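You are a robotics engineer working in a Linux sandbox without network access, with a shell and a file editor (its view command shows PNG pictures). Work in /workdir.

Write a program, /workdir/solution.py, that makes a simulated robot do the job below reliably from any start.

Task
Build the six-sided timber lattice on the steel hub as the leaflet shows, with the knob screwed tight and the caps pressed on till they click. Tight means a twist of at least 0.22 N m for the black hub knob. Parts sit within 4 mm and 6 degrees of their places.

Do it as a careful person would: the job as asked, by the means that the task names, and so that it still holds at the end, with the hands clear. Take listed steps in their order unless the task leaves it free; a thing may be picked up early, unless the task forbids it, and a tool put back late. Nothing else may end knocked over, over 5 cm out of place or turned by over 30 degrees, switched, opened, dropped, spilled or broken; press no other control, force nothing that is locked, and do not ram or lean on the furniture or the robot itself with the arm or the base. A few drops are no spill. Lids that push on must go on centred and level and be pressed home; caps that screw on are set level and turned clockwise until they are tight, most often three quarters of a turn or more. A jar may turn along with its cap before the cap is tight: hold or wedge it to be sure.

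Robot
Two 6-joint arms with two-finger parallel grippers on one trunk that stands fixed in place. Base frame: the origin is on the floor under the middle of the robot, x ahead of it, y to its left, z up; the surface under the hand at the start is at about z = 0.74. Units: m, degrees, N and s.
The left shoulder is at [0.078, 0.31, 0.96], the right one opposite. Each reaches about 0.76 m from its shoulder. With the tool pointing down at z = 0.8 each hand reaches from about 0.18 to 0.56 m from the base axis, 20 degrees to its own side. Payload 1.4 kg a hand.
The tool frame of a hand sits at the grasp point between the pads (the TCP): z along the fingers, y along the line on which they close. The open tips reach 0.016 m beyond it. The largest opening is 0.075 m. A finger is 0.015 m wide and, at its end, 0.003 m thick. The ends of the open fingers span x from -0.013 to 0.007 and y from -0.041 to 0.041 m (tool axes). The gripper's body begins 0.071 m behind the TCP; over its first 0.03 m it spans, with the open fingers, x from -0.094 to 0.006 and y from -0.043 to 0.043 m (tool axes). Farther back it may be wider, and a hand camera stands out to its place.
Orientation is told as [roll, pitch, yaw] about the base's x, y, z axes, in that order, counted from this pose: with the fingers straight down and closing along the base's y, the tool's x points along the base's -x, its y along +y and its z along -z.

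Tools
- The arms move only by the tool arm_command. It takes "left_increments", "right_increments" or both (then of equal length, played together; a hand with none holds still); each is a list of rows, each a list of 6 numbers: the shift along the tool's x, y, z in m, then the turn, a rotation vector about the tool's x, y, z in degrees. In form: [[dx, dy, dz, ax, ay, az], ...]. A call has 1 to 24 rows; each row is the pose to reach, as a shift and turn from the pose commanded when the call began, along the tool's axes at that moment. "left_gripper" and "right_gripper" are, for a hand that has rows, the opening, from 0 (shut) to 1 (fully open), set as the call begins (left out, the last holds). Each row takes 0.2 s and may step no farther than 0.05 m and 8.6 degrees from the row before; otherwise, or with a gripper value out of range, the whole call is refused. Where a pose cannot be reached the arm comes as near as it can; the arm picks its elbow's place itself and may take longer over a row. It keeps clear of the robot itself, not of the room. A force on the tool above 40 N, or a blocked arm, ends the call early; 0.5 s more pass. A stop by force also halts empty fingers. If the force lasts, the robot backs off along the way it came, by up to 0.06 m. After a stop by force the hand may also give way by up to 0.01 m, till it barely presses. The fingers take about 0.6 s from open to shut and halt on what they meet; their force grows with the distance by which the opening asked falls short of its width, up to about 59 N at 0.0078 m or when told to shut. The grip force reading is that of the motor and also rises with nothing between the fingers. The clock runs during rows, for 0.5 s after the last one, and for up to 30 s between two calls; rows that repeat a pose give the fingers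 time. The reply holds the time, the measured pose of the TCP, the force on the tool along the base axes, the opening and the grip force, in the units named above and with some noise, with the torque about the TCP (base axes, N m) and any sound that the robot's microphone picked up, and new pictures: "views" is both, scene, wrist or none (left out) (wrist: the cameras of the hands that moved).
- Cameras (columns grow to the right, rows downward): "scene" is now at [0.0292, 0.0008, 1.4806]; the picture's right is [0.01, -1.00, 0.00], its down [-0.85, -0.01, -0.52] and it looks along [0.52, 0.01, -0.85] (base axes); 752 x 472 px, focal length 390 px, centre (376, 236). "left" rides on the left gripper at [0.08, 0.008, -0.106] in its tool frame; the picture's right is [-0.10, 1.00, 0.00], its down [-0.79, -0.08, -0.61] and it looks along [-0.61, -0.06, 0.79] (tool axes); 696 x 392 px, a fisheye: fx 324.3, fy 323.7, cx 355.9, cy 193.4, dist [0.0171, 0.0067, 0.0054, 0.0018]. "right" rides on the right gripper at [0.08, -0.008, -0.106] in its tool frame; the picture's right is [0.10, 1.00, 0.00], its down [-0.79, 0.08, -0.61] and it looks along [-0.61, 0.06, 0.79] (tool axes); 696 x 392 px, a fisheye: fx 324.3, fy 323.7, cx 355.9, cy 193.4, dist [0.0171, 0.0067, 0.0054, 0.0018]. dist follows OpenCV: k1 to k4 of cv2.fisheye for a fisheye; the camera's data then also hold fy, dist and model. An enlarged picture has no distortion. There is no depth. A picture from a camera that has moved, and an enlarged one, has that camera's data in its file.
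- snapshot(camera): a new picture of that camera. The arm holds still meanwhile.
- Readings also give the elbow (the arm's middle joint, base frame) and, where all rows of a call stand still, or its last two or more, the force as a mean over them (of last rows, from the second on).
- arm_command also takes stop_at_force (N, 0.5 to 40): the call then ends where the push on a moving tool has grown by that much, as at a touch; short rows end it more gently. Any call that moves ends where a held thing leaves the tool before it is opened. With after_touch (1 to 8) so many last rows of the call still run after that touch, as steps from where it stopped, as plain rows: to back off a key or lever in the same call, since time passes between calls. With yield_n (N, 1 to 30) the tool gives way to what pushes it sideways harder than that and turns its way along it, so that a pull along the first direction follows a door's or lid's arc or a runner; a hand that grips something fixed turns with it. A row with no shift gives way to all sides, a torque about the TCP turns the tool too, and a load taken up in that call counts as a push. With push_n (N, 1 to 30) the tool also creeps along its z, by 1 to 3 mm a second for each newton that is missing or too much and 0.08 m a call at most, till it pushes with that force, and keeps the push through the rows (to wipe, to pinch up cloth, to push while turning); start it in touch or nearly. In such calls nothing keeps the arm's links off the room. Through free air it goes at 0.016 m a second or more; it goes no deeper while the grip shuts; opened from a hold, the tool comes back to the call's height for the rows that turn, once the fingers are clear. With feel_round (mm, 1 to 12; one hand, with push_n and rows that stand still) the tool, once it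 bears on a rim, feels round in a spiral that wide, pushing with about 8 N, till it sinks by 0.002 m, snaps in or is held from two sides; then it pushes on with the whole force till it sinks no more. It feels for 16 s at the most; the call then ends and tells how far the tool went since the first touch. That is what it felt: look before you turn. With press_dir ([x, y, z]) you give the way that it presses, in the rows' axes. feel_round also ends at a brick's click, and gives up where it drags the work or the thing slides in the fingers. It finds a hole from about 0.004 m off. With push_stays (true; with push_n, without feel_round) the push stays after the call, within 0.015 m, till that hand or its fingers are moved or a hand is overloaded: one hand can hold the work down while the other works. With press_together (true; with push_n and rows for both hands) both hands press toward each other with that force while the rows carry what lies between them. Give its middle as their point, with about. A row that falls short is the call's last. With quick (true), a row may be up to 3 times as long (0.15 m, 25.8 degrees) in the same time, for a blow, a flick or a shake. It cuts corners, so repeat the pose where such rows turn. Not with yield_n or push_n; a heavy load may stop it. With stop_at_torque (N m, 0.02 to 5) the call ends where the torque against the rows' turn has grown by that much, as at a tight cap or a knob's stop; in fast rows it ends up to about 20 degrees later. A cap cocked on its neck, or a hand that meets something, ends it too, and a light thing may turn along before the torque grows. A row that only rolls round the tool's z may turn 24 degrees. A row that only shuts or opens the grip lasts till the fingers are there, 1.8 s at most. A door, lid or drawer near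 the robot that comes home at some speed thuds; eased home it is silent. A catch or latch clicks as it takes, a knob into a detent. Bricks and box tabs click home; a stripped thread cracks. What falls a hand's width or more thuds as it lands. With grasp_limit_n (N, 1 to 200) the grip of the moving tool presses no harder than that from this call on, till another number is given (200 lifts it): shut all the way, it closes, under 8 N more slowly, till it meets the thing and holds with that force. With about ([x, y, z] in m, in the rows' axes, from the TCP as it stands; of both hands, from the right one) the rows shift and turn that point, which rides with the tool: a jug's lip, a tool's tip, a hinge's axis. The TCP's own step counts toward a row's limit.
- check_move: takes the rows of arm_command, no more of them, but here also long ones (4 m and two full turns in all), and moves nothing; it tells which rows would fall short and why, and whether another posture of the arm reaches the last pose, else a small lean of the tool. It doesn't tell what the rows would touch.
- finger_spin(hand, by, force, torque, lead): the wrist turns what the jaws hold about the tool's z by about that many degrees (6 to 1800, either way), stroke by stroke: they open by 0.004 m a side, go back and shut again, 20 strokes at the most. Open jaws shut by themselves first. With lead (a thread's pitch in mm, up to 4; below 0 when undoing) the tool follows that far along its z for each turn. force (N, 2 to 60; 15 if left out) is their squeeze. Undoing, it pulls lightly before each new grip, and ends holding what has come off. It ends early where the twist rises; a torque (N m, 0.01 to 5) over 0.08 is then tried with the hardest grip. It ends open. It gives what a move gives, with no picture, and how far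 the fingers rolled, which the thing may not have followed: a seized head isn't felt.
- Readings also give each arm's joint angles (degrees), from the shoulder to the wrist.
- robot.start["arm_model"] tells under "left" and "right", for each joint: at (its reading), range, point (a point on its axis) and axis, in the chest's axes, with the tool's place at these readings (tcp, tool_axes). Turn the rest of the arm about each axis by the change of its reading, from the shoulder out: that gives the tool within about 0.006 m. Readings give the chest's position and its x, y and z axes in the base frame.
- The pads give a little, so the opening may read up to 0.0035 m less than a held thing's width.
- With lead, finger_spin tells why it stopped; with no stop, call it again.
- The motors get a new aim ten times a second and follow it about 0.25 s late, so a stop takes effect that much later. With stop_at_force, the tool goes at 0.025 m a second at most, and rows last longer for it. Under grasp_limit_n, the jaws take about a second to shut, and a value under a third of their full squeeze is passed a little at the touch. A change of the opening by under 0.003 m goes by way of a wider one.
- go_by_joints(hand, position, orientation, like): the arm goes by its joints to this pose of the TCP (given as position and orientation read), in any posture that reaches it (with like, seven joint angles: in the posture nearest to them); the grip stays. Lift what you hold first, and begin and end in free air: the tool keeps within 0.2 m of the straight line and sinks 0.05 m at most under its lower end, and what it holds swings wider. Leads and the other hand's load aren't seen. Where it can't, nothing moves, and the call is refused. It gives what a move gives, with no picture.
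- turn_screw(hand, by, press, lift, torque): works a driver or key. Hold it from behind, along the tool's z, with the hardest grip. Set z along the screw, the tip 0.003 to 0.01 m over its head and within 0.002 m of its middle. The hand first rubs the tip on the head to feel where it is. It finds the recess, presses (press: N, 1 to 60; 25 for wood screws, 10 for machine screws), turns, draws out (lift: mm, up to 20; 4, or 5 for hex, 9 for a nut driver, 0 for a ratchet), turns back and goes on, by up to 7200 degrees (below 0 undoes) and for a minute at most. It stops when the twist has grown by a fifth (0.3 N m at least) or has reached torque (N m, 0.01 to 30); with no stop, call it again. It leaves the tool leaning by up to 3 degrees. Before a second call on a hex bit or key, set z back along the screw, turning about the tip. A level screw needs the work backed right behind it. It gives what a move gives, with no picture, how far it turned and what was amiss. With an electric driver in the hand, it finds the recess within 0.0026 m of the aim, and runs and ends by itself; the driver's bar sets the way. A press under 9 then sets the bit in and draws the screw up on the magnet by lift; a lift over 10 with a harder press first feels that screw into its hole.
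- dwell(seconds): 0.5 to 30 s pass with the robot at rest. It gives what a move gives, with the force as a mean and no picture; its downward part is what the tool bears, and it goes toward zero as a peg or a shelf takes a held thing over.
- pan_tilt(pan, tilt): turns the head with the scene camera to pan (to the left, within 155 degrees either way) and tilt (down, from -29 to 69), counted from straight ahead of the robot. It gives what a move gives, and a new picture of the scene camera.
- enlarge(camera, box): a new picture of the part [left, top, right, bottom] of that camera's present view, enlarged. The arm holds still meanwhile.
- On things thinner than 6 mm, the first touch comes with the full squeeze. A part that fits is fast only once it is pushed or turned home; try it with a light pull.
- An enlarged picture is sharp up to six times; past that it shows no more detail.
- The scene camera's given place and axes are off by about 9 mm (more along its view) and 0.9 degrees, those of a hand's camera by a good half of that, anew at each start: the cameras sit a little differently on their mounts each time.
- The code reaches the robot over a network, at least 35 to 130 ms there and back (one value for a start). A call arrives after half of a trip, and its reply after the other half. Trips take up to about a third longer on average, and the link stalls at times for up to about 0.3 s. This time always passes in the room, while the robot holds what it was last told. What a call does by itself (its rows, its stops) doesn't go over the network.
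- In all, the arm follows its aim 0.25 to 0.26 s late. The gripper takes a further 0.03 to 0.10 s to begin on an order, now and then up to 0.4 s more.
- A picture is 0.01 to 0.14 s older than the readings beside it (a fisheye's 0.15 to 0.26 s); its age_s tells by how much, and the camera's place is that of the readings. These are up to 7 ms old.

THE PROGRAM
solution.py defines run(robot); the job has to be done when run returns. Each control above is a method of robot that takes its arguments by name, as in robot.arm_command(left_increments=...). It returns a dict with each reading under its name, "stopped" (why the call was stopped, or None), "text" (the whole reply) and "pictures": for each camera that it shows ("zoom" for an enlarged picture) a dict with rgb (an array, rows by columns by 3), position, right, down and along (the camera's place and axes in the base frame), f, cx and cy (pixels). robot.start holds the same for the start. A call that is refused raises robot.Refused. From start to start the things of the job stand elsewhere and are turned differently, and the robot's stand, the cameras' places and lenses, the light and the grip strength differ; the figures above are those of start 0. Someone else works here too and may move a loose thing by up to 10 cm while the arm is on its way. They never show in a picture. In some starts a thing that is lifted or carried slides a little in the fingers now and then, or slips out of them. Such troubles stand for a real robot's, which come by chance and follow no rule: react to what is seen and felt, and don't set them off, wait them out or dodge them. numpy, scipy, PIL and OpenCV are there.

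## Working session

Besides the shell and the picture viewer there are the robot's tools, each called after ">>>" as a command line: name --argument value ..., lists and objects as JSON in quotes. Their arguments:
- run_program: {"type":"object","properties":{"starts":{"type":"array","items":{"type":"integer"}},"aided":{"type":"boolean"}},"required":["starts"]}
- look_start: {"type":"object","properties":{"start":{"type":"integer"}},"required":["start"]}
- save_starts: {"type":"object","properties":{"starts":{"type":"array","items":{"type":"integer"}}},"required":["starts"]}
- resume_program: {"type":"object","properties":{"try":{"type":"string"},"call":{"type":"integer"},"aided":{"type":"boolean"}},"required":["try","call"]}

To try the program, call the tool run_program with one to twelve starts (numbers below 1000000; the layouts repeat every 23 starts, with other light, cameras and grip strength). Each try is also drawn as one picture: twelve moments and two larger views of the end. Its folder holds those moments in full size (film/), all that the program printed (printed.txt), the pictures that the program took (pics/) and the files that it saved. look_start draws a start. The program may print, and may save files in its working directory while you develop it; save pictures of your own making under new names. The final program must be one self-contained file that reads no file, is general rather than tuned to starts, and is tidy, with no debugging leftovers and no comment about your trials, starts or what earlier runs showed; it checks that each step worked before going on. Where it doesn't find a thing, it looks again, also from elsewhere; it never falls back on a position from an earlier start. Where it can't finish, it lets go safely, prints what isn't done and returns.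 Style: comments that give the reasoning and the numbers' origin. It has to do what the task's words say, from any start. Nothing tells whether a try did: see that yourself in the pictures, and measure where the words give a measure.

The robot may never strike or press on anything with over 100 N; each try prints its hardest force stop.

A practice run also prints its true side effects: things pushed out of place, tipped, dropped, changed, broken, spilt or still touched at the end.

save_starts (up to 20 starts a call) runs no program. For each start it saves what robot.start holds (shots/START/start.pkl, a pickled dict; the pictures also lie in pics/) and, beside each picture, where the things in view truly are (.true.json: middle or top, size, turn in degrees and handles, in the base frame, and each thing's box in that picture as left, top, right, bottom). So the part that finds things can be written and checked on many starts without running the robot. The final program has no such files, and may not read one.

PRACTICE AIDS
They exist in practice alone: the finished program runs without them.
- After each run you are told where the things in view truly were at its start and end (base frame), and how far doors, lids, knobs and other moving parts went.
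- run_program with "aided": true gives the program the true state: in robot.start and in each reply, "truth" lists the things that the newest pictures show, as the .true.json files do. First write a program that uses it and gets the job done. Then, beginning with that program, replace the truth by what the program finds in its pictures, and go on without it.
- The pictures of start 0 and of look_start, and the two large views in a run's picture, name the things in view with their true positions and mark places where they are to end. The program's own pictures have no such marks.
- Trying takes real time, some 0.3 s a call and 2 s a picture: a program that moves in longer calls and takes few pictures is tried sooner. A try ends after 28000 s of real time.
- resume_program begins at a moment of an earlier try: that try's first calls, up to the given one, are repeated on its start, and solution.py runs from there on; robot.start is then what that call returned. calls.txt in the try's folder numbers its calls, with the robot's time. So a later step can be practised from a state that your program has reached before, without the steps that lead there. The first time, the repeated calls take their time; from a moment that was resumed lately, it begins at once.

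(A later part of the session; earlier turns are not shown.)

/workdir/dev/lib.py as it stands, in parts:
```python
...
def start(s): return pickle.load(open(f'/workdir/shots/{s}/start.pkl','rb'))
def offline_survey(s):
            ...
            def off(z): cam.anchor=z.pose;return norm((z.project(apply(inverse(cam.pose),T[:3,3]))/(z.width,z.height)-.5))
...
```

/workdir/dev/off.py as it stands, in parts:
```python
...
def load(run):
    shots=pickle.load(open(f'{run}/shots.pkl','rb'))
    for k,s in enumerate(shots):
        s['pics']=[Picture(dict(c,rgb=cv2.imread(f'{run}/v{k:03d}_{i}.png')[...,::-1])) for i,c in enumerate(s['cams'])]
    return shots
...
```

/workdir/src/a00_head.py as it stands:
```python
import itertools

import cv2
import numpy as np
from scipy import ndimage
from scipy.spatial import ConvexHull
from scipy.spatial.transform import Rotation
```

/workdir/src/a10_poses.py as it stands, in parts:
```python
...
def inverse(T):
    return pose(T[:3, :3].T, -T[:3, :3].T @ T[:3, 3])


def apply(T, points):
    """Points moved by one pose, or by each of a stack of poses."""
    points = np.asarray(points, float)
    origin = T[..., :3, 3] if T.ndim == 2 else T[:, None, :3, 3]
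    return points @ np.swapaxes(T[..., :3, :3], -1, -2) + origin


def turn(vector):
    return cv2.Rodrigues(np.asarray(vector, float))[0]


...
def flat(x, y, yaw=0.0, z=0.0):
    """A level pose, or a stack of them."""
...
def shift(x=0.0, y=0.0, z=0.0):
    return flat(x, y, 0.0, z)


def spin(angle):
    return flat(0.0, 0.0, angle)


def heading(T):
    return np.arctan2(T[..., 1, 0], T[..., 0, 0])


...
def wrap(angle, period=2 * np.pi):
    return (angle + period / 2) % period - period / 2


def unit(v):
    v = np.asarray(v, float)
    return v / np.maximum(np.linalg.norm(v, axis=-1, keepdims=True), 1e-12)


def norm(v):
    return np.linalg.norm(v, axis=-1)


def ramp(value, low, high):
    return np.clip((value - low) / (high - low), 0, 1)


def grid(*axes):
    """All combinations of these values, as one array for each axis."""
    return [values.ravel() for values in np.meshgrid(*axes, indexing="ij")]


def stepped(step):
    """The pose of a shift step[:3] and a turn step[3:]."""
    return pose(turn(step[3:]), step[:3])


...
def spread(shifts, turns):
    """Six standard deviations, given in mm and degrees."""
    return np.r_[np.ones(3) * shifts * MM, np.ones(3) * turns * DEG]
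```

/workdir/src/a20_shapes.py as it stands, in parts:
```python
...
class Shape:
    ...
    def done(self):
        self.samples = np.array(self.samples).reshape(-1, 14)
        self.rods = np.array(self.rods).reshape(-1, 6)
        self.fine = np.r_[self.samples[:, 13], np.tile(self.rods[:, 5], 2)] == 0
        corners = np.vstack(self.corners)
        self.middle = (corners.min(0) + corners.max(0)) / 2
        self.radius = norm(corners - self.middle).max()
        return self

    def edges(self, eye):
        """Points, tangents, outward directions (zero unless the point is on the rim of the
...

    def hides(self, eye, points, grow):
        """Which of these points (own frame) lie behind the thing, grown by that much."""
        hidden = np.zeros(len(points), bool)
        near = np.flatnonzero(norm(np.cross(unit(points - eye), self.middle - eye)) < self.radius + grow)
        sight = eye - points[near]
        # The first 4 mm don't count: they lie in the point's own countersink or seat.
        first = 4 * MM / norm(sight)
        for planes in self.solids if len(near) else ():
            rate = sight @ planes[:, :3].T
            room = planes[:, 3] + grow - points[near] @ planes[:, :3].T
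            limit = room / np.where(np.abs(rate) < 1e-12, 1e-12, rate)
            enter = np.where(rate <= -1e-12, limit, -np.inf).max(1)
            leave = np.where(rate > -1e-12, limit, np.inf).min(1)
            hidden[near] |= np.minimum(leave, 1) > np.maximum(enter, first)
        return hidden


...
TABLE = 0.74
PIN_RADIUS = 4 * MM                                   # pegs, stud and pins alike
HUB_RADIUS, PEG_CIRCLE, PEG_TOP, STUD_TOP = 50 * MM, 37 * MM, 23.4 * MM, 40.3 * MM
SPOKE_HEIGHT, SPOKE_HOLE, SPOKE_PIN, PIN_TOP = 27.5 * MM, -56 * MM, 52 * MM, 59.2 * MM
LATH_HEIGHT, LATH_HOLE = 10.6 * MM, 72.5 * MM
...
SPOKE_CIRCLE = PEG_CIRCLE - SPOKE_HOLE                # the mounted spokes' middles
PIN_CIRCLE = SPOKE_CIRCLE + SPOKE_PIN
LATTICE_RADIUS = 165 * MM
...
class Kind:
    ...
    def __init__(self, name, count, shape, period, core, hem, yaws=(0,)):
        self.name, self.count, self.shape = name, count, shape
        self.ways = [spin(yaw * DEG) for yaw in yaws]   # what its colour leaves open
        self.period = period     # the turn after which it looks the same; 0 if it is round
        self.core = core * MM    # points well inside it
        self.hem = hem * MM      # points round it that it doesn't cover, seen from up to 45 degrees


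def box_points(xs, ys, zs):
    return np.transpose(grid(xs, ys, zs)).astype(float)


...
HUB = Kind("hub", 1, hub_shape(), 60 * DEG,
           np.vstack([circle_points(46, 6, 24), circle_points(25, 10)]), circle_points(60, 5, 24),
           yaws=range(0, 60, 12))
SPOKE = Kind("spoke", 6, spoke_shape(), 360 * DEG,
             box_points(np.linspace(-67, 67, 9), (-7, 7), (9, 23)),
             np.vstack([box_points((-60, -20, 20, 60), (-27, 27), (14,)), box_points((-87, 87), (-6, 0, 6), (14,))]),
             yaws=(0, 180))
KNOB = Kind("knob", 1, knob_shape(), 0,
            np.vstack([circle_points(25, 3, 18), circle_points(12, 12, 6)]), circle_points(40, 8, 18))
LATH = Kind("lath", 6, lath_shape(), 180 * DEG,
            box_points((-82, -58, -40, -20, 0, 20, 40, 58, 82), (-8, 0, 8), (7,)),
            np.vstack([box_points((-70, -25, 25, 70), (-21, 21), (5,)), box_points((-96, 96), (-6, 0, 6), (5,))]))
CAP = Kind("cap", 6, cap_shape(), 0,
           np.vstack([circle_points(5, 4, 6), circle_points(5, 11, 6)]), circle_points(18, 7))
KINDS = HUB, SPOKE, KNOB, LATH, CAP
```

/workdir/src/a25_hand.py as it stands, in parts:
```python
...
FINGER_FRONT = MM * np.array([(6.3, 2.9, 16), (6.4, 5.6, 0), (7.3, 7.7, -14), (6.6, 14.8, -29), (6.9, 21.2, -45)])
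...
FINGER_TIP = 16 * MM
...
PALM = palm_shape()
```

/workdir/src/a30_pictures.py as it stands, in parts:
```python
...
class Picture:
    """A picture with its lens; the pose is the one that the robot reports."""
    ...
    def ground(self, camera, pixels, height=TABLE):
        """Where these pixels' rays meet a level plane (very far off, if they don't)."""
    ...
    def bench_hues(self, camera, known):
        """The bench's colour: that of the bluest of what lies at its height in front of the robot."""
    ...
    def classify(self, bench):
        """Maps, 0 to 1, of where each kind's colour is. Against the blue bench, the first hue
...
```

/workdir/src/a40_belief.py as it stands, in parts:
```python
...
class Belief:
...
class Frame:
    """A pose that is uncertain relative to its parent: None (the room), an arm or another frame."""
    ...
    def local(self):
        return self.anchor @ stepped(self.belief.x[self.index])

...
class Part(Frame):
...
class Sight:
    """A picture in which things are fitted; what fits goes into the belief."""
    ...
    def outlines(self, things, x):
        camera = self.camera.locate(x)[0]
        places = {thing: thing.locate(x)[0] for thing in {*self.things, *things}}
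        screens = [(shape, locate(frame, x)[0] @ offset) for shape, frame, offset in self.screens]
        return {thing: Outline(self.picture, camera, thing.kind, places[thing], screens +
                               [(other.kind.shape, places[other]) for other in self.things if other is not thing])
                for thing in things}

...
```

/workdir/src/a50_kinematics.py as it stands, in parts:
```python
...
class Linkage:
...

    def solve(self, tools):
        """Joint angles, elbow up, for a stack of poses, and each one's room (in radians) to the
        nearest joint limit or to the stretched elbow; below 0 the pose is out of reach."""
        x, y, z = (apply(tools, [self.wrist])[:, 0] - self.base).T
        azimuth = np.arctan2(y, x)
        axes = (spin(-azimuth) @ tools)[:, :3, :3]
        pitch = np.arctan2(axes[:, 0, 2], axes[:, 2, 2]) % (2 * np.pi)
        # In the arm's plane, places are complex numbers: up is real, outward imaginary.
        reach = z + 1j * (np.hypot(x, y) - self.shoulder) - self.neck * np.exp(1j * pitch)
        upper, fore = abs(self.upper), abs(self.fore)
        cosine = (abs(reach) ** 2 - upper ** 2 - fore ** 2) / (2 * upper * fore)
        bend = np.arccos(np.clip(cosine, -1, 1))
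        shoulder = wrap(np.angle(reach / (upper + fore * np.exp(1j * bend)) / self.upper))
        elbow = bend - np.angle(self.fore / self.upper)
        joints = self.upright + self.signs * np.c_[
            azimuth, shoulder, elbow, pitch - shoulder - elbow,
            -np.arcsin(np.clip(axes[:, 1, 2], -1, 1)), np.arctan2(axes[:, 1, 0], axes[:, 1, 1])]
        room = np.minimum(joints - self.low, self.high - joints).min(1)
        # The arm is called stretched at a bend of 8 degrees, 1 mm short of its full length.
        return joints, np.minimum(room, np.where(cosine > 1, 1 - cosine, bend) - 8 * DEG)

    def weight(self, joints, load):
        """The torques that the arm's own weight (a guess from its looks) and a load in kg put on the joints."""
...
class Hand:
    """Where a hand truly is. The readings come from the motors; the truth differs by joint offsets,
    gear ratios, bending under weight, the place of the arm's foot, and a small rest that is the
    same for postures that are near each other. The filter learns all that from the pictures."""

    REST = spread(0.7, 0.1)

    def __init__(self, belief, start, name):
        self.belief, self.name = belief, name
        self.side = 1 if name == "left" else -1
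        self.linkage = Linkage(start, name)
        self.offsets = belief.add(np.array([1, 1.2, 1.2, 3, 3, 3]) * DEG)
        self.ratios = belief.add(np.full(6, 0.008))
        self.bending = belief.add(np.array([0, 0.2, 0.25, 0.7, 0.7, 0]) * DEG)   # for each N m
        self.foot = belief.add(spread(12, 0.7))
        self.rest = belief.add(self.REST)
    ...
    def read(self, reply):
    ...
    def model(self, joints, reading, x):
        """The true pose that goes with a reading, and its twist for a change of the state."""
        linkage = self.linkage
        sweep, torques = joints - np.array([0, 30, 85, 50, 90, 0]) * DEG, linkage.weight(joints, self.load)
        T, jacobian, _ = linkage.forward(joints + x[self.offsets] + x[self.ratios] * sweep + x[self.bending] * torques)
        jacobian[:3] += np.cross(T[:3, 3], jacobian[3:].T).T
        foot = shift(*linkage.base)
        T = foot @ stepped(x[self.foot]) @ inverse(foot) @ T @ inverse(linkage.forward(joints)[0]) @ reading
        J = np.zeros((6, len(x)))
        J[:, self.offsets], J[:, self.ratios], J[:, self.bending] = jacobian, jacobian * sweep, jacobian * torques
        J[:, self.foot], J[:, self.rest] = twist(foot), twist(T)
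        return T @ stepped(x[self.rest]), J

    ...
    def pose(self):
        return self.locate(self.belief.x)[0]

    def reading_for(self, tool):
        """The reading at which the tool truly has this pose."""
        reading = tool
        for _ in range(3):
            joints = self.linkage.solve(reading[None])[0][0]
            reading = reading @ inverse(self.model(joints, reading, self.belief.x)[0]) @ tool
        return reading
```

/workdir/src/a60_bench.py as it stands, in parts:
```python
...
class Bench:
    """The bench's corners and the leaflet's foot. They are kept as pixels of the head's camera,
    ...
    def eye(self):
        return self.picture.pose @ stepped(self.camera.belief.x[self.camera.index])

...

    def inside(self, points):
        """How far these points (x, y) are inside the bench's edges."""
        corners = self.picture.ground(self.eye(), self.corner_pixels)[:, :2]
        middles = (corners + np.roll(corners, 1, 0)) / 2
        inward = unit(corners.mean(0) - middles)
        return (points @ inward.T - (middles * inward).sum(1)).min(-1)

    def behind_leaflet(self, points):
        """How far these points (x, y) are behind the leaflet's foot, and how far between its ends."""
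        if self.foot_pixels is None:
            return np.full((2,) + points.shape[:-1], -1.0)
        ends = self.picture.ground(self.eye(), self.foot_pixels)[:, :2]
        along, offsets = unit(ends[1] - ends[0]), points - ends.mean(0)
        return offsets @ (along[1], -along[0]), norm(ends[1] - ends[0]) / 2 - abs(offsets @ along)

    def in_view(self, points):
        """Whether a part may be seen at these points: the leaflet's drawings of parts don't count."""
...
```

View /tmp/m.png

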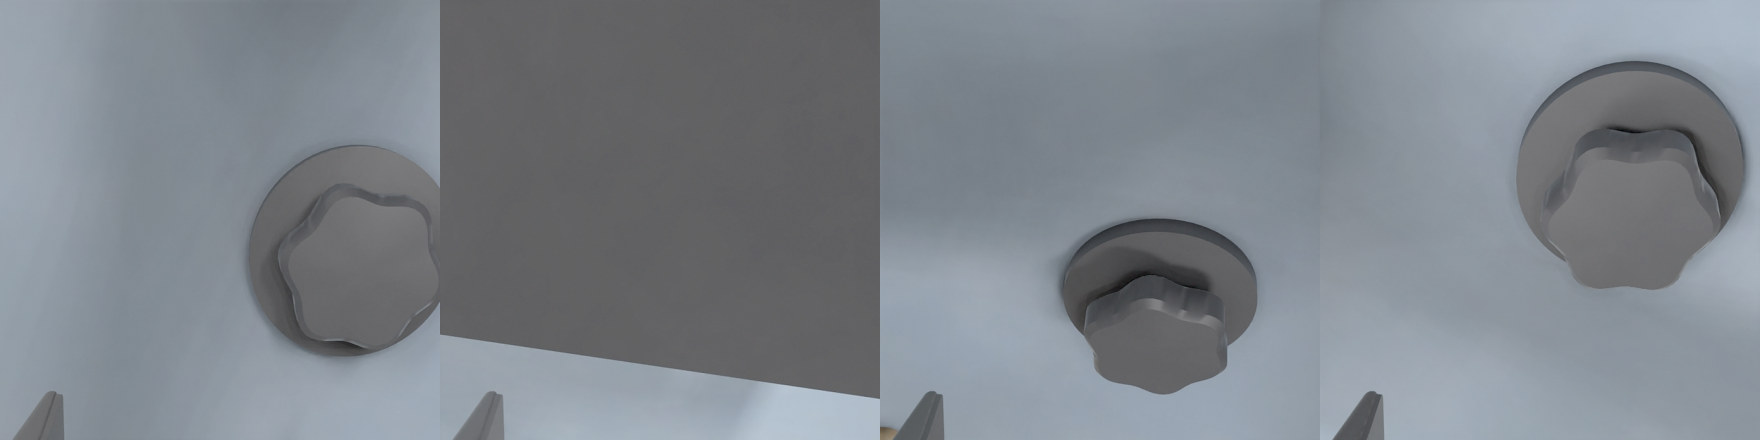

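```bash
cd /workdir && python3 - <<'E'
p='src/a50_kinematics.py';s=open(p).read()
s=s.replace('''    def solve(self, tools):
        """Joint angles, elbow up, for a stack of poses, and each one's room (in radians) to the
        nearest joint limit or to the stretched elbow; below 0 the pose is out of reach."""''','''    def solve(self, tools, errors=np.zeros(6)):
        """Joint readings, elbow up, for a stack of poses, and each one's room (in radians) to the
        nearest joint limit or to the stretched elbow; below 0 the pose is out of reach."""''')
s=s.replace('''        joints = self.upright + self.signs * np.c_[''','''        joints = self.upright - errors + self.signs * np.c_[''')
s=s.replace('''        return joints, np.minimum(room, np.where(cosine > 1, 1 - cosine, bend) - 8 * DEG)
''','''        bend = np.where(cosine > 1, 1 - cosine, bend) - max(self.signs[2] * errors[2], 0)
        return joints, np.minimum(room, bend - 8 * DEG)

    def angles(self, tool):
        return self.solve(tool[None])[0][0]
''')
s=s.replace('''    def reading_for(self, tool):''','''    def reach(self, tools):
        """Linkage.solve for true poses, with the errors of a typical posture."""
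        x, linkage = self.belief.x, self.linkage
        foot = shift(*linkage.base)
        errors = x[self.offsets] + x[self.bending] * linkage.weight(self.TYPICAL, self.load)
        return linkage.solve(foot @ inverse(stepped(x[self.foot])) @ inverse(foot) @ tools, errors)

    def reading_for(self, tool):''')
s=s.replace("joints = self.linkage.solve(reading[None])[0][0]","joints = self.linkage.angles(reading)")
s=s.replace("joints - np.array([0, 30, 85, 50, 90, 0]) * DEG,","joints - self.TYPICAL,")
s=s.replace("    REST = spread(0.7, 0.1)\n","    REST = spread(0.7, 0.1)\n    TYPICAL = np.array([0, 30, 85, 50, 90, 0]) * DEG\n")
open(p,'w').write(s)
p='src/a20_shapes.py';s=open(p).read()
s=s.replace('''    def hides(self''','''    def gap(self, points):
        """About how far these points (own frame) are outside the thing; never more than they are."""
        return np.min([(points @ planes[:, :3].T - planes[:, 3]).max(1) for planes in self.solids], axis=0)

    def hides(self''')
s=s.replace('''        self.middle = (corners''','''        self.points = np.vstack([corners[::1 + len(corners) // 60], self.samples[::6, :3]])
        self.middle = (corners''')
s=s.replace('''        self.period = period ''','''        self.turns = spin(np.arange(0, 359.9 * DEG, period or 15 * DEG))
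        self.period = period ''')
open(p,'w').write(s)
p='src/a60_bench.py';s=open(p).read()
s=s.replace('''    def inside(self, points):
        """How far these points (x, y) are inside the bench's edges."""
        corners = self.picture.ground(self.eye(), self.corner_pixels)[:, :2]
''','''    def corners(self):
        return self.picture.ground(self.eye(), self.corner_pixels)[:, :2]

    def inside(self, points):
        """How far these points (x, y) are inside the bench's edges."""
        corners = self.corners()
''')
open(p,'w').write(s)
E
cat >> src/a25_hand.py <<'E'


def hand_points():
    """Points on the hand's outside: x, y, z, and their shift along y for each unit of opening."""
    depths = np.array([16, 12, 8, 3, -3, -10, -18, -27, -36, -46])
    thickness = np.interp(-depths * MM, -FINGER_FRONT[:, 2], FINGER_FRONT[:, 1]) / MM
    back = np.interp(-depths, (-16, 0, 29, 46), (-7, -26, -64, -94))
    points = [(x, side * y, z, side / 2) for side in (-1, 1) for z, outer, behind in zip(depths, thickness, back)
              for x in (6.5, behind) for y in (0, outer)]
    points += [(x, side * y, z, side / 2) for side in (-1, 1) for x, z in ((0, 16), (-38, -9), (-48, -17), (-58, -25))
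               for y in (0, np.interp(-z, -depths, thickness))]
    palm, wrist = box_points((-94, -60, -26, 8), (-60, -30, 0, 30, 60), (-58,)), box_points((-94, 8), (-45, 45), (-100, -170))
    camera = box_points((62, 98), (-28, 0, 28), (-92, -130))
    points += [(*point, 0) for point in np.vstack([palm, wrist, camera])]
    return np.array(points) * (MM, MM, MM, 1)


HAND_POINTS = hand_points()
E
cat > src/a70_room.py <<'E'

class Room:
    """What a hand can bump into."""

    FAR = 30 * MM   # larger gaps aren't told apart

    def __init__(self, bench, things):
        self.bench = bench
        self.things = {thing: (thing.kind.shape, thing.pose) for thing in things}

    def furniture_gaps(self, points):
        x, y, z = points.T
        depth, between_ends = self.bench.behind_leaflet(points[:, :2])
        # The leaflet is 0.27 m high and leans back by 30 degrees or more; 8 mm are for its fit.
        leaflet = np.max([-between_ends, (z - TABLE) * np.sin(28 * DEG) - depth * np.cos(28 * DEG), z - TABLE - 0.27], 0)
        # The robot's own plate, as check_move shows it, and whatever stands beside the bench.
        plate = np.max([x - 0.165, abs(y) - 0.43, z - 0.92], 0)
        sides = self.bench.corners()[:, 1]
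        beside = np.maximum(np.minimum(y - sides.min(), sides.max() - y) + 0.1, z - 0.92)
        return np.min([leaflet - 8 * MM, plate, beside], 0)

    def part_gaps(self, points, ignore=()):
        gaps = np.full(len(points), self.FAR)
        low = np.flatnonzero(points[:, 2] < TABLE + 0.11)
        for thing, (shape, place) in self.things.items():
            if thing not in ignore:
                near = low[norm(points[low] - apply(place, shape.middle)) < shape.radius + self.FAR]
                gaps[near] = np.minimum(gaps[near], shape.gap(apply(inverse(place), points[near])))
        return gaps

    def hand_gaps(self, arm, tools, openings, ignore=()):
        """The least gap round the hand, for each of these poses."""
        points = apply(tools, HAND_POINTS[:, :3])
        points += (np.asarray(openings).reshape(-1, 1) * HAND_POINTS[:, 3])[..., None] * tools[:, None, :3, 1]
        listed = points.reshape(-1, 3)
        gaps = np.minimum(self.furniture_gaps(listed), self.part_gaps(listed, ignore)).reshape(len(tools), -1)
        # The fingertips are meant to come near the bench.
        gaps = np.minimum(gaps, points[..., 2] - TABLE + 10 * MM * (HAND_POINTS[:, 2] > -5 * MM))
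        # A degree of error in the hand's turn shows more, the farther back a point lies.
        gaps -= 0.02 * norm(HAND_POINTS[:, :3] - FINGER_TIP * UP)
        # The forearm, 0.1 m thick, runs from the wrist toward the shoulder.
        wrist = apply(tools, [arm.linkage.wrist])
        forearm = wrist + np.array([0, 0.08, 0.16, 0.24])[:, None] * unit(arm.linkage.base - wrist) * (1, 1, 0)
        depth, between_ends = self.bench.behind_leaflet(forearm[..., :2])
        leaflet = np.maximum(-between_ends, (forearm[..., 2] - TABLE) / 2 - depth * np.cos(30 * DEG))
        return np.minimum(gaps.min(1), leaflet.min(1) - 0.05)

    def load_gaps(self, kind, places, ignore=()):
        """The least gap round a part, apart from the bench under it, for each of these poses."""
        points = apply(places, kind.shape.points).reshape(-1, 3)
        return np.minimum(self.furniture_gaps(points), self.part_gaps(points, ignore)).reshape(len(places), -1).min(1)
E
cat > src/a80_grasps.py <<'E'

# ----------------------------------------------------------------------------
# Grasps, seats, and the choice of the next move
# ----------------------------------------------------------------------------

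PLAY = 6 * MM   # between each open finger and the part


def grasp_pose(x, yaw, tilt, floor):
    """The tool's pose on a part: closing level, its fingers leaning forward (away from the
    camera) by tilt, the pads' ends at x and their lowest corner at the height floor."""
    rotation = spin(yaw)[:3, :3] @ turn(-tilt * Y) @ FINGERS_DOWN
    height = floor + FINGER_TIP * np.cos(tilt) + 6.5 * MM * abs(np.sin(tilt))
    return pose(rotation, np.r_[(x * X - 11 * MM * rotation[:, 2])[:2], height])


class Grasps:
    """The ways to hold one kind, apart from those that only differ by one of its turns.
    Costs are counted so that 1 is a little worse and 6 as bad as one more move."""

    TILTS = np.array([0, 12, -12, 24, -22, 36, 46, 54]) * DEG

    def __init__(self, kind, grips):
        """A grip is x, yaw, floor, width, cost, and the most tilt at which it can seat the part."""
        rows = []
        for (x, yaw, floor, width, cost, steepest), tilt in itertools.product(grips, self.TILTS):
            tool = grasp_pose(x, yaw, tilt, floor)
            points = apply(tool, HAND_POINTS[:, :3] + np.outer(HAND_POINTS[:, 3] * (width + PLAY), Y))
            if kind.shape.gap(points).min() > 1 * MM and points[HAND_POINTS[:, 2] < -20 * MM, 2].min() > 8 * MM:
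                rows.append((tool, width, cost + (tilt / (30 * DEG)) ** 2, abs(tilt) <= steepest))
        self.tools, self.widths, self.costs, self.seating = map(np.array, zip(*rows))


def make_grasps():
    # Bars are best held in the middle, where a push on a peg can't swivel them between the pads.
    spoke = [(x * MM, yaw, 8 * MM, 22 * MM, ((x + 15) / 35) ** 2, 40 * DEG if -32 < x < 32 else -1)
             for x in (-62, -45, -30, -15, 0, 15, 30, 62) for yaw in (0, np.pi)]
    spoke += [(SPOKE_PIN, yaw * DEG, SPOKE_HEIGHT + 5 * MM, 2 * PIN_RADIUS, 4, -1) for yaw in range(0, 360, 20)]
    lath = [(x * MM, 0, 1.5 * MM, 24 * MM, (x / 35) ** 2, 40 * DEG if abs(x) < 50 else -1) for x in range(-75, 76, 15)]
    return {HUB: Grasps(HUB, [(0, yaw * DEG, PEG_TOP + 2 * MM, 2 * PIN_RADIUS, 0, -1) for yaw in (0, 15, 30, 45)]),
            SPOKE: Grasps(SPOKE, spoke), LATH: Grasps(LATH, lath),
            KNOB: Grasps(KNOB, [(0, 0, 8 * MM, 46 * MM, 0, 0)]),
            CAP: Grasps(CAP, [(0, 0, 2.5 * MM, 19 * MM, 0, 40 * DEG)])}


GRASPS = make_grasps()


class Seat:
    """A part's place on the hub, and the leaflet's step that fills it."""

    def __init__(self, step, kind, number, local, travel):
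        self.step, self.kind, self.number, self.local = step, kind, number, local
        self.travel = travel   # how far the part slides down its pins
        self.part = None


def make_seats():
    seats = [Seat(3, KNOB, 0, shift(z=SPOKE_HEIGHT), STUD_TOP - SPOKE_HEIGHT)]
    for number in range(6):
        ray, layer = spin(number * 60 * DEG), number % 2
        height, top = SPOKE_HEIGHT + layer * LATH_HEIGHT, SPOKE_HEIGHT + 2 * LATH_HEIGHT
        chord = ray @ spin(30 * DEG) @ flat(PIN_CIRCLE * np.cos(30 * DEG), 0, 90 * DEG, height)
        seats += [Seat(2, SPOKE, number, ray @ shift(SPOKE_CIRCLE), PEG_TOP - 8.1 * MM),
                  Seat(4 + layer, LATH, number, chord, PIN_TOP - height),
                  Seat(6, CAP, number, ray @ shift(PIN_CIRCLE, 0, top), PIN_TOP - top)]
    return sorted(seats, key=lambda seat: seat.step)


class Move:
    """One part taken from where it lies to a seat, or to another place on the bench."""

    def __init__(self, cost, arm, part, grasp, taken, put, seat=None):
        self.cost, self.arm, self.part, self.seat = cost, arm, part, seat
        self.width = GRASPS[part.kind].widths[grasp]
        self.grasp = taken @ GRASPS[part.kind].tools[grasp]   # the tool's pose on the part
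        self.turn = put @ inverse(taken)                      # the part's pose on its target
        self.place = None


class Planner:
    """Chooses the next move from what is known now."""

    EXTRA_MOVE = 6
    CLEARING = LATTICE_RADIUS + 30 * MM   # the lattice, and room for a finger beside it

    def __init__(self, arms, bench, parts, seats, site=None):
        self.arms, self.bench, self.seats, self.site = arms, bench, seats, site
        self.hub = parts[0]
        self.loose = [part for part in parts[1:] if part.known and part.seat is None]
        self.room = Room(bench, [part for part in parts if part.known])
        self.takes = {}

    @staticmethod
    def postures(arm, tools):
        """The cost of the arm's posture; it must also be able to lift the tool by 3 cm."""
        shape, tools = tools.shape[:-2], tools.reshape(-1, 4, 4)
        joints, room = arm.reach(tools)
        costs = 3 * ramp(room, 35 * DEG, 0) ** 2 + (joints[:, 5] / (2 * np.pi / 3)) ** 2
        fit = np.flatnonzero(room > 2 * DEG)
        costs[room <= 2 * DEG] = np.inf
        costs[fit[arm.reach(shift(z=0.03) @ tools[fit])[1] < 0]] = np.inf
        return costs.reshape(shape)

    def rate(self, arm, kind, places, grasps, ignore=None):
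        """For each place and grasp the least cost, and the turn of the part that has it. With
        ignore left out, only the arm's reach counts, not what is in the hand's way."""
        table = GRASPS[kind]
        tools = places[:, None, None] @ kind.turns @ table.tools[grasps, None]
        costs = self.postures(arm, tools)
        fit = np.nonzero(np.isfinite(costs))
        if ignore is not None and len(fit[0]):
            widths = table.widths[grasps][fit[1]]
            gaps = np.minimum(*(self.room.hand_gaps(arm, tools[fit], widths + play, ignore) for play in (0, 2 * PLAY)))
            costs[fit] += np.where(gaps > 0, 4 * ramp(gaps, 10 * MM, 0) ** 2, np.inf)
        return costs.min(2), costs.argmin(2)

    def taking(self, arm, part):
        """The grasps with which this arm can take the part where it lies: indices, costs, turns."""
        if (arm, part) not in self.takes:
            table = GRASPS[part.kind]
            costs, turns = self.rate(arm, part.kind, part.pose[None], np.arange(len(table.tools)), [part])
            grasps = np.flatnonzero(np.isfinite(costs[0]))
            self.takes[arm, part] = grasps, (costs[0] + table.costs)[grasps], turns[0, grasps]
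        return self.takes[arm, part]

    def seating(self, arm, seats):
        """For each seat and grasp, the cost and turn at which this arm can fill it."""
        kind = seats[0].kind
        table, places = GRASPS[kind], self.site @ np.array([seat.local for seat in seats])
        costs, turns = np.full((len(seats), len(table.tools)), np.inf), np.zeros((len(seats), len(table.tools)), int)
        # What lies loose in the lattice's place will be gone by then.
        ignore = [part for part in self.loose if self.in_the_way(part)] + [self.hub] * (not self.hub_in_place())
        costs[:, table.seating], turns[:, table.seating] = self.rate(arm, kind, places, np.flatnonzero(table.seating), ignore)
        return costs, turns

    def hub_in_place(self):
        return norm(self.hub.pose[:2, 3] - self.site[:2, 3]) < 1e-6

    def in_the_way(self, part, radius=CLEARING):
        return norm(apply(part.pose, part.kind.shape.points)[:, :2] - self.site[:2, 3]).min() < radius

    def choose_site(self):
        """Where to build: the arms should reach all seats, and few things should have to give way."""
        front = self.bench.corners()[:, 0].min()
        # All pins must be over the bench when their caps are pressed on, and clear of the robot's plate.
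        nearest = max(front + PIN_CIRCLE, 0.37)
        sites = flat(*grid(nearest + np.arange(0, 0.07, 0.015), np.arange(-0.12, 0.121, 0.02), np.arange(0, 60, 10) * DEG), TABLE)
        sites = np.concatenate([[self.hub.pose], sites])
        depth, between_ends = self.bench.behind_leaflet(sites[:, :2, 3])
        costs = self.EXTRA_MOVE * (np.arange(len(sites)) > 0) + 100 * ramp(sites[:, 0, 3], nearest - 0.001, nearest - 0.02)
        costs += 100 * ramp(np.maximum(-depth, -between_ends), 0.21, 0.15) ** 2
        for part in self.loose:
            if part.kind is not SPOKE:
                distances = norm(apply(part.pose, part.kind.shape.points)[:, :2] - sites[:, None, :2, 3]).min(1)
                costs += self.EXTRA_MOVE * ramp(distances, self.CLEARING + 0.01, self.CLEARING - 0.005)
        for seat in self.seats:
            table = GRASPS[seat.kind]
            grasps = np.flatnonzero(table.seating & (table.costs < 2))
            side = np.sign(np.median([part.pose[1, 3] for part in self.loose if part.kind is seat.kind] or [0]))
            costs += np.min([(self.rate(arm, seat.kind, sites @ seat.local, grasps)[0] + table.costs[grasps]).min(1)
                             + self.EXTRA_MOVE * (arm.side == -side) for arm in self.arms], 0).clip(0, 50)
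        return sites[costs.argmin()]

    def to_seat(self, seats):
        """The best direct move onto one of the seats that are due, of a plan that fills them all."""
        parts = [part for part in self.loose if part.kind is seats[0].kind]
        moves = {}
        for arm in self.arms:
            seat_costs, seat_turns = self.seating(arm, seats)
            for row, part in enumerate(parts):
                grasps, costs, turns = self.taking(arm, part)
                for column, seat in enumerate(seats if len(grasps) else ()):
                    total = costs + seat_costs[column, grasps]
                    best, known = total.argmin(), moves.get((row, column))
                    if total[best] < (known.cost if known else 2 * self.EXTRA_MOVE):
                        moves[row, column] = Move(total[best], arm, part, grasps[best], part.kind.turns[turns[best]],
                                                  part.kind.turns[seat_turns[column, grasps[best]]], seat)
        table = np.full((len(parts), len(seats)), 2.0 * self.EXTRA_MOVE)
        for pair, move in moves.items():
            table[pair] = move.cost
        planned = [moves[pair] for pair in zip(*linear_sum_assignment(table)) if pair in moves]
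        due = [move for move in planned if move.seat.step == seats[0].step and self.room.load_gaps(
            move.part.kind, (self.site @ move.seat.local)[None], set(self.room.things) - set(self.loose) | {move.part}) > 5 * MM]
        return min(due, key=lambda move: move.cost - 10 * self.in_the_way(move.part), default=None)

    def to_place(self, part, places, bonus=0.0):
        """The best move of a part to one of these places on the bench, each with its own extra cost."""
        moves = []
        for arm in self.arms:
            grasps, costs, turns = self.taking(arm, part)
            keep = np.argsort(costs)[:24]
            if not len(keep) or not len(places):
                continue
            grasps, costs, turns = grasps[keep], costs[keep], turns[keep]
            extra = bonus + np.zeros(len(places))
            hopeful = np.argsort(extra + (costs + self.rate(arm, part.kind, places, grasps)[0]).min(1))[:12]
            put_costs, put_turns = self.rate(arm, part.kind, places[hopeful], grasps, [part])
            total = extra[hopeful, None] + costs + put_costs
            row, column = np.unravel_index(total.argmin(), total.shape)
            if np.isfinite(total[row, column]):
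                moves.append(Move(total[row, column], arm, part, grasps[column], part.kind.turns[turns[column]],
                                  part.kind.turns[put_turns[row, column]]))
                moves[-1].place = places[hopeful[row]]
        return min(moves, key=lambda move: move.cost, default=None)

    def aside(self, part):
        """A move to a free place outside the lattice's, from where the part can go straight to a seat."""
        kind, random = part.kind, np.random.default_rng(len(self.loose))
        places = flat(*random.uniform((0.22, -0.65, 0), (0.65, 0.65, 2 * np.pi), (2500, 3)).T, TABLE)
        points = apply(places, kind.shape.points)[..., :2]
        places = places[(self.bench.inside(points).min(1) > 15 * MM) & self.bench.in_view(places[:, :2, 3])
                        & (norm(points - self.site[:2, 3]).min(1) > self.CLEARING + 8 * MM)]
        gaps = self.room.load_gaps(kind, places, [part])
        places, gaps = places[gaps > 12 * MM][:400], gaps[gaps > 12 * MM][:400]
        seats = [seat for seat in self.seats if seat.kind is kind and seat.part is None]
        onward = np.full((len(places), len(seats)), 3.0 * self.EXTRA_MOVE)
        for arm in self.arms:
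            seat_costs = self.seating(arm, seats)[0] + GRASPS[kind].costs
            grasps = np.flatnonzero(seat_costs.min(0) < self.EXTRA_MOVE)
            if len(grasps) and len(places):
                costs = self.rate(arm, kind, places, grasps)[0][:, None] + seat_costs[:, grasps]
                onward = np.minimum(onward, costs.min(2))
        distances = norm(places[:, :2, 3] - part.pose[:2, 3])
        return self.to_place(part, places, onward.mean(1) + 4 * ramp(gaps, Room.FAR, 12 * MM) + 3 * distances)

    def next_move(self):
        """The move that is due, or None if the hand can't take any of the parts that are."""
        seats = [seat for seat in self.seats if seat.part is None]
        seats = [seat for seat in seats if seat.kind is seats[0].kind]
        if self.hub_in_place():
            blocking = [part for part in self.loose if self.in_the_way(part) and part.kind is not seats[0].kind]
        else:
            blocking = [part for part in self.loose if self.in_the_way(part) and
                        (part.kind is not SPOKE or self.in_the_way(part, HUB_RADIUS + 15 * MM))]
        for part in blocking:
            move = self.aside(part)
            if move:
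                return move
        if not self.hub_in_place():
            return self.to_place(self.hub, self.site[None])
        move = self.to_seat(seats)
        if move:
            return move
        parts = [part for part in self.loose if part.kind is seats[0].kind]
        parts = [part for part in parts if self.in_the_way(part)] or parts
        return min(filter(None, map(self.aside, parts)), key=lambda move: move.cost, default=None)
E
sed -i 's/^from scipy import ndimage/from scipy import ndimage\nfrom scipy.optimize import linear_sum_assignment/' src/a00_head.py
cd dev && cat > mk_off.py <<'E'
from lib import *
out={}
for s in range(12):
    S,B,cam,parts,bench=offline_survey(s);st=start(s);K=[q for q in parts if q.known];arms=[]
    for h,ks in(('left',(0,1)),('right',(2,3))):
        H=Hand(B,st,h);arms.append(H)
        for k in ks:
            H.read(S[k]['last'])
            for d in S[k]['data'][::-1]:
                p=Picture(d);H.bench=p.bench_hues(p.pose,H.bench);p.classify(H.bench)
                Sight(p,H.camera,H.fingers,[(PALM,H,np.eye(4))]).fit(H.fingers)
            sg=Sight(p,H.camera,K,[(PALM,H,np.eye(4))]+[(f.kind.shape,f,np.eye(4)) for f in H.fingers])
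            sg.fit([q for q,o in sg.outlines(K,B.x).items() if len(o)>=10 and o.share>.3],2)
    bp=bench.picture;bp.colour=bp.hues=bp.tones=None
    out[s]=dict(x=B.x,P=B.P,anchors=[q.anchor for q in parts],pic=bp.__dict__,cp=bench.corner_pixels,fp=bench.foot_pixels)
pickle.dump(out,open('off.pkl','wb'))
E
cat >> lib.py <<'E'
def offline_state(s):
    o=pickle.load(open('/workdir/dev/off.pkl','rb'))[s];p=Picture.__new__(Picture);p.__dict__.update(o['pic'])
    B=Belief();cam=Frame(B,p.pose);parts=[Part(B,k) for k in KINDS for _ in range(k.count)];arms=[Hand(B,start(s),h) for h in('left','right')]
    B.x,B.P=o['x'],o['P']
    for q,a in zip(parts,o['anchors']): q.anchor=a;q.known=True
    bench=Bench.__new__(Bench);bench.picture,bench.camera,bench.corner_pixels,bench.foot_pixels=p,cam,o['cp'],o['fp']
    return B,arms,parts,bench
E
cat > t_plan.py <<'E'
from lib import *
print({k.name:(len(g.tools),g.seating.sum()) for k,g in GRASPS.items()})
for s in map(int,sys.argv[1:]):
    t0=time.time();B,arms,parts,bench=offline_state(s);seats=make_seats();hub=parts[0]
    site=Planner(arms,bench,parts,seats).choose_site();log=[];t1=time.time()
    for n in range(45):
        if all(q.part for q in seats): break
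        pl=Planner(arms,bench,parts,seats,site);m=pl.next_move()
        if m is None:
            kind=[q for q in seats if not q.part][0].kind
            bad=[q for q in pl.loose if q.kind is kind] if pl.hub_in_place() else [hub]
            q=bad[0];a=min(arms,key=lambda a:norm(a.linkage.base[:2]-q.pose[:2,3]));d=q.pose[:2,3]-a.linkage.base[:2]
            log.append('!!%s r%.2f a%d n%s'%(q.kind.name,norm(d),wrap(heading(q.pose)-np.arctan2(d[1],d[0]))/DEG,[len(pl.taking(a,q)[0]) for a in arms]))
            if q is hub: break
            st=[x for x in seats if not x.part][0];st.part,q.seat=q,st;q.put(st.local,hub);continue
        tilt=np.arccos(np.clip(-m.grasp[2,2],-1,1))/DEG
        log.append('%s%s%s%d%s'%(m.part.kind.name[0],m.arm.name[0].upper(),'' if m.seat else '>',round(m.cost),'/%d'%round(tilt) if tilt>30 else ''))
        if m.seat: m.seat.part,m.part.seat=m.part,m.seat;m.part.put(m.seat.local@m.turn,hub)
        else: m.part.put(m.place@m.turn,None)
        if m.part is hub: site=hub.pose
    print(s,site[:2,3].round(2),round(heading(site)/DEG)%60,len(log),'t%.0f+%.0f'%(t1-t0,time.time()-t1),*log,flush=True)
E
time python3 mk_off.py; export OMP_NUM_THREADS=1 OPENBLAS_NUM_THREADS=1; (python3 t_plan.py 0 1 2 3 4 5 > /tmp/o1 2>&1 &  python3 t_plan.py 6 7 8 9 10 11 > /tmp/o2 2>&1; wait); cat /tmp/o1 /tmp/o2
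```

```text
{'hub': (32, np.int64(0)), 'spoke': (252, np.int64(59)), 'lath': (75, np.int64(42)), 'knob': (7, np.int64(1)), 'cap': (7, np.int64(6))}
0 [0.42 0.02] 20 26 t3+11 sL>6 hR>0 sL1 sL1 sL0 sL1 sL3/36 !!spoke r0.76 a-138 n[0, 0] kR>2 kR1 lR0 lR1 lR2/36 lR0 lR0 lR>7/36 lL3 cL2 cL2 cL2 cL>6/46 cL3 cL>6/46 cL3 cL>7/46 cL4/36
1 [ 0.37 -0.02] 40 24 t4+10 lR>1 lR>2 lR>2 lR>4 hL>0 sL0 sL0 sL0 sL1 sL1 sL3/36 kR0 lR0 lR1 lR2 lR0 lR0 lR1 cL2 cL2 cL2 cL3 cL3 cL4
2 [0.37 0.  ] 50 26 t3+13 lR>2 lR>2 lR>3 cR>1 cL>1 hL>1 sR0 sL0 sL0 sL1 sL1 sL>9/54 sL0 kR0 lR0 lR0 lR2 lR0 lR1 lR1 cR2 cL2 cL3 cL3 cL3 cL4
3 [0.4 0.1] 20 24 t3+10 lL>2 lL>4 lL>2 hL>0 sL1 sL0 sL1 sL1 sL1 sL>6 sL1 kR1 lR0 lL0 lR0 lL0 lR1 lL2 cL2 cL2 cL2 cL3 cL3 cL3
4 [0.43 0.04] 10 45 t3+80 lR>2 lR>5 cL>1 hL>1 sL1 sL0 sL0 sL1 sL>8/46 sL1 sR>9/46 sR1 kR>3 kR1 lR1 lR1 lR>2 lR>2 lR>2 lR>2 lR>2 lR>2 lR>2 lR>2 lR>2 lR>2 lR>2 lR>2 lR>2 lR>2 lR>2 lR>2 lR>2 lR>2 lR>2 lR>2 lR>2 lR>2 lR>2 lR>2 lR>2 lR>2 lR>2 lR>2 lR>2
5 [0.37 0.08] 30 24 t3+9 lL>2 lL>3 lL>2 hL>0 sL0 sL0 sL1 sL1 sL1 sL>8/36 sL1 kR1 lR0 lL0 lR1 lL0 lR0 lL1 cL2 cL2 cL2 cL2 cL2 cL4/36
{'hub': (32, np.int64(0)), 'spoke': (252, np.int64(59)), 'lath': (75, np.int64(42)), 'knob': (7, np.int64(1)), 'cap': (7, np.int64(6))}
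6 [0.4  0.06] 20 23 t3+8 lL>3 hL>0 sL0 sL0 sL1 sL1 sL1/36 sL>5/46 sL1 kR1 lR0 lR0 lL1 lL0 lR>10/36 lR1 !!lath r0.62 a66 n[0, 0] cL2 cL2 cL3 cL3 cL3 cL4/36
7 [0.37 0.12] 20 24 t3+10 sL>2 lL>3 lL>1 hL>0 sL0 sL1 sL0 sL0 sL1 sL5/36 kR>4/36 kR1 lR0 lR1 lL1 lL0 lR1 lR3/36 cL2 cL2 cL2 cL3 cL3 cL4/36
8 [0.37 0.1 ] 30 24 t3+12 sL>5 sR>3 cL>1 hL>0 sL0 sL1 sL2 sL0 sL0 sR1 kR1 lR0 lR0 lR>2 lL1 lR1 lR2/36 !!lath r0.67 a127 n[0, 0] cL2 cL2 cL2 cL2 cL2 cR4/36
9 [ 0.38 -0.06] 40 45 t3+89 lR>1 cR>1 cL>1 hR>0 sR0 sL0 sR1 sL0 sR1 !!spoke r0.70 a-62 n[0, 0] kR>1 kR0 lR0 lR0 lR>1 lR>0 lR>0 lR>0 lR>0 lR>0 lR>0 lR>0 lR>0 lR>0 lR>0 lR>0 lR>0 lR>0 lR>0 lR>0 lR>0 lR>0 lR>0 lR>0 lR>0 lR>0 lR>0 lR>0 lR>0 lR>0 lR>0 lR>0 lR>0 lR>0 lR>0
10 [ 0.37 -0.06] 40 45 t3+79 lR>1 lR>2 lR>2 lL>9/36 hL>0 sL0 sL1 sL1 sL1 sL>6 sL1 sL>9/54 sL1 kR1 lR0 lR0 lR>1 lR>1 lR>1 lR>1 lR>1 lR>1 lR>1 lR>1 lR>1 lR>1 lR>1 lR>1 lR>1 lR>1 lR>1 lR>1 lR>1 lR>1 lR>1 lR>1 lR>1 lR>1 lR>1 lR>1 lR>1 lR>1 lR>1 lR>1 lR>1
11 [0.37 0.1 ] 30 23 t2+10 lL>2 cR>1 hR>1 sL1 sL1 sL1 sL0 sL0 sL1 kR1 lL1 lR1 lR2 lL0 lR0 !!lath r0.58 a81 n[0, 0] cL2 cL2 cR2 cL2 cL4/36 cL>6/46 cL2
real	1m35.002s
user	2m43.002s
sys	0m2.961s
```

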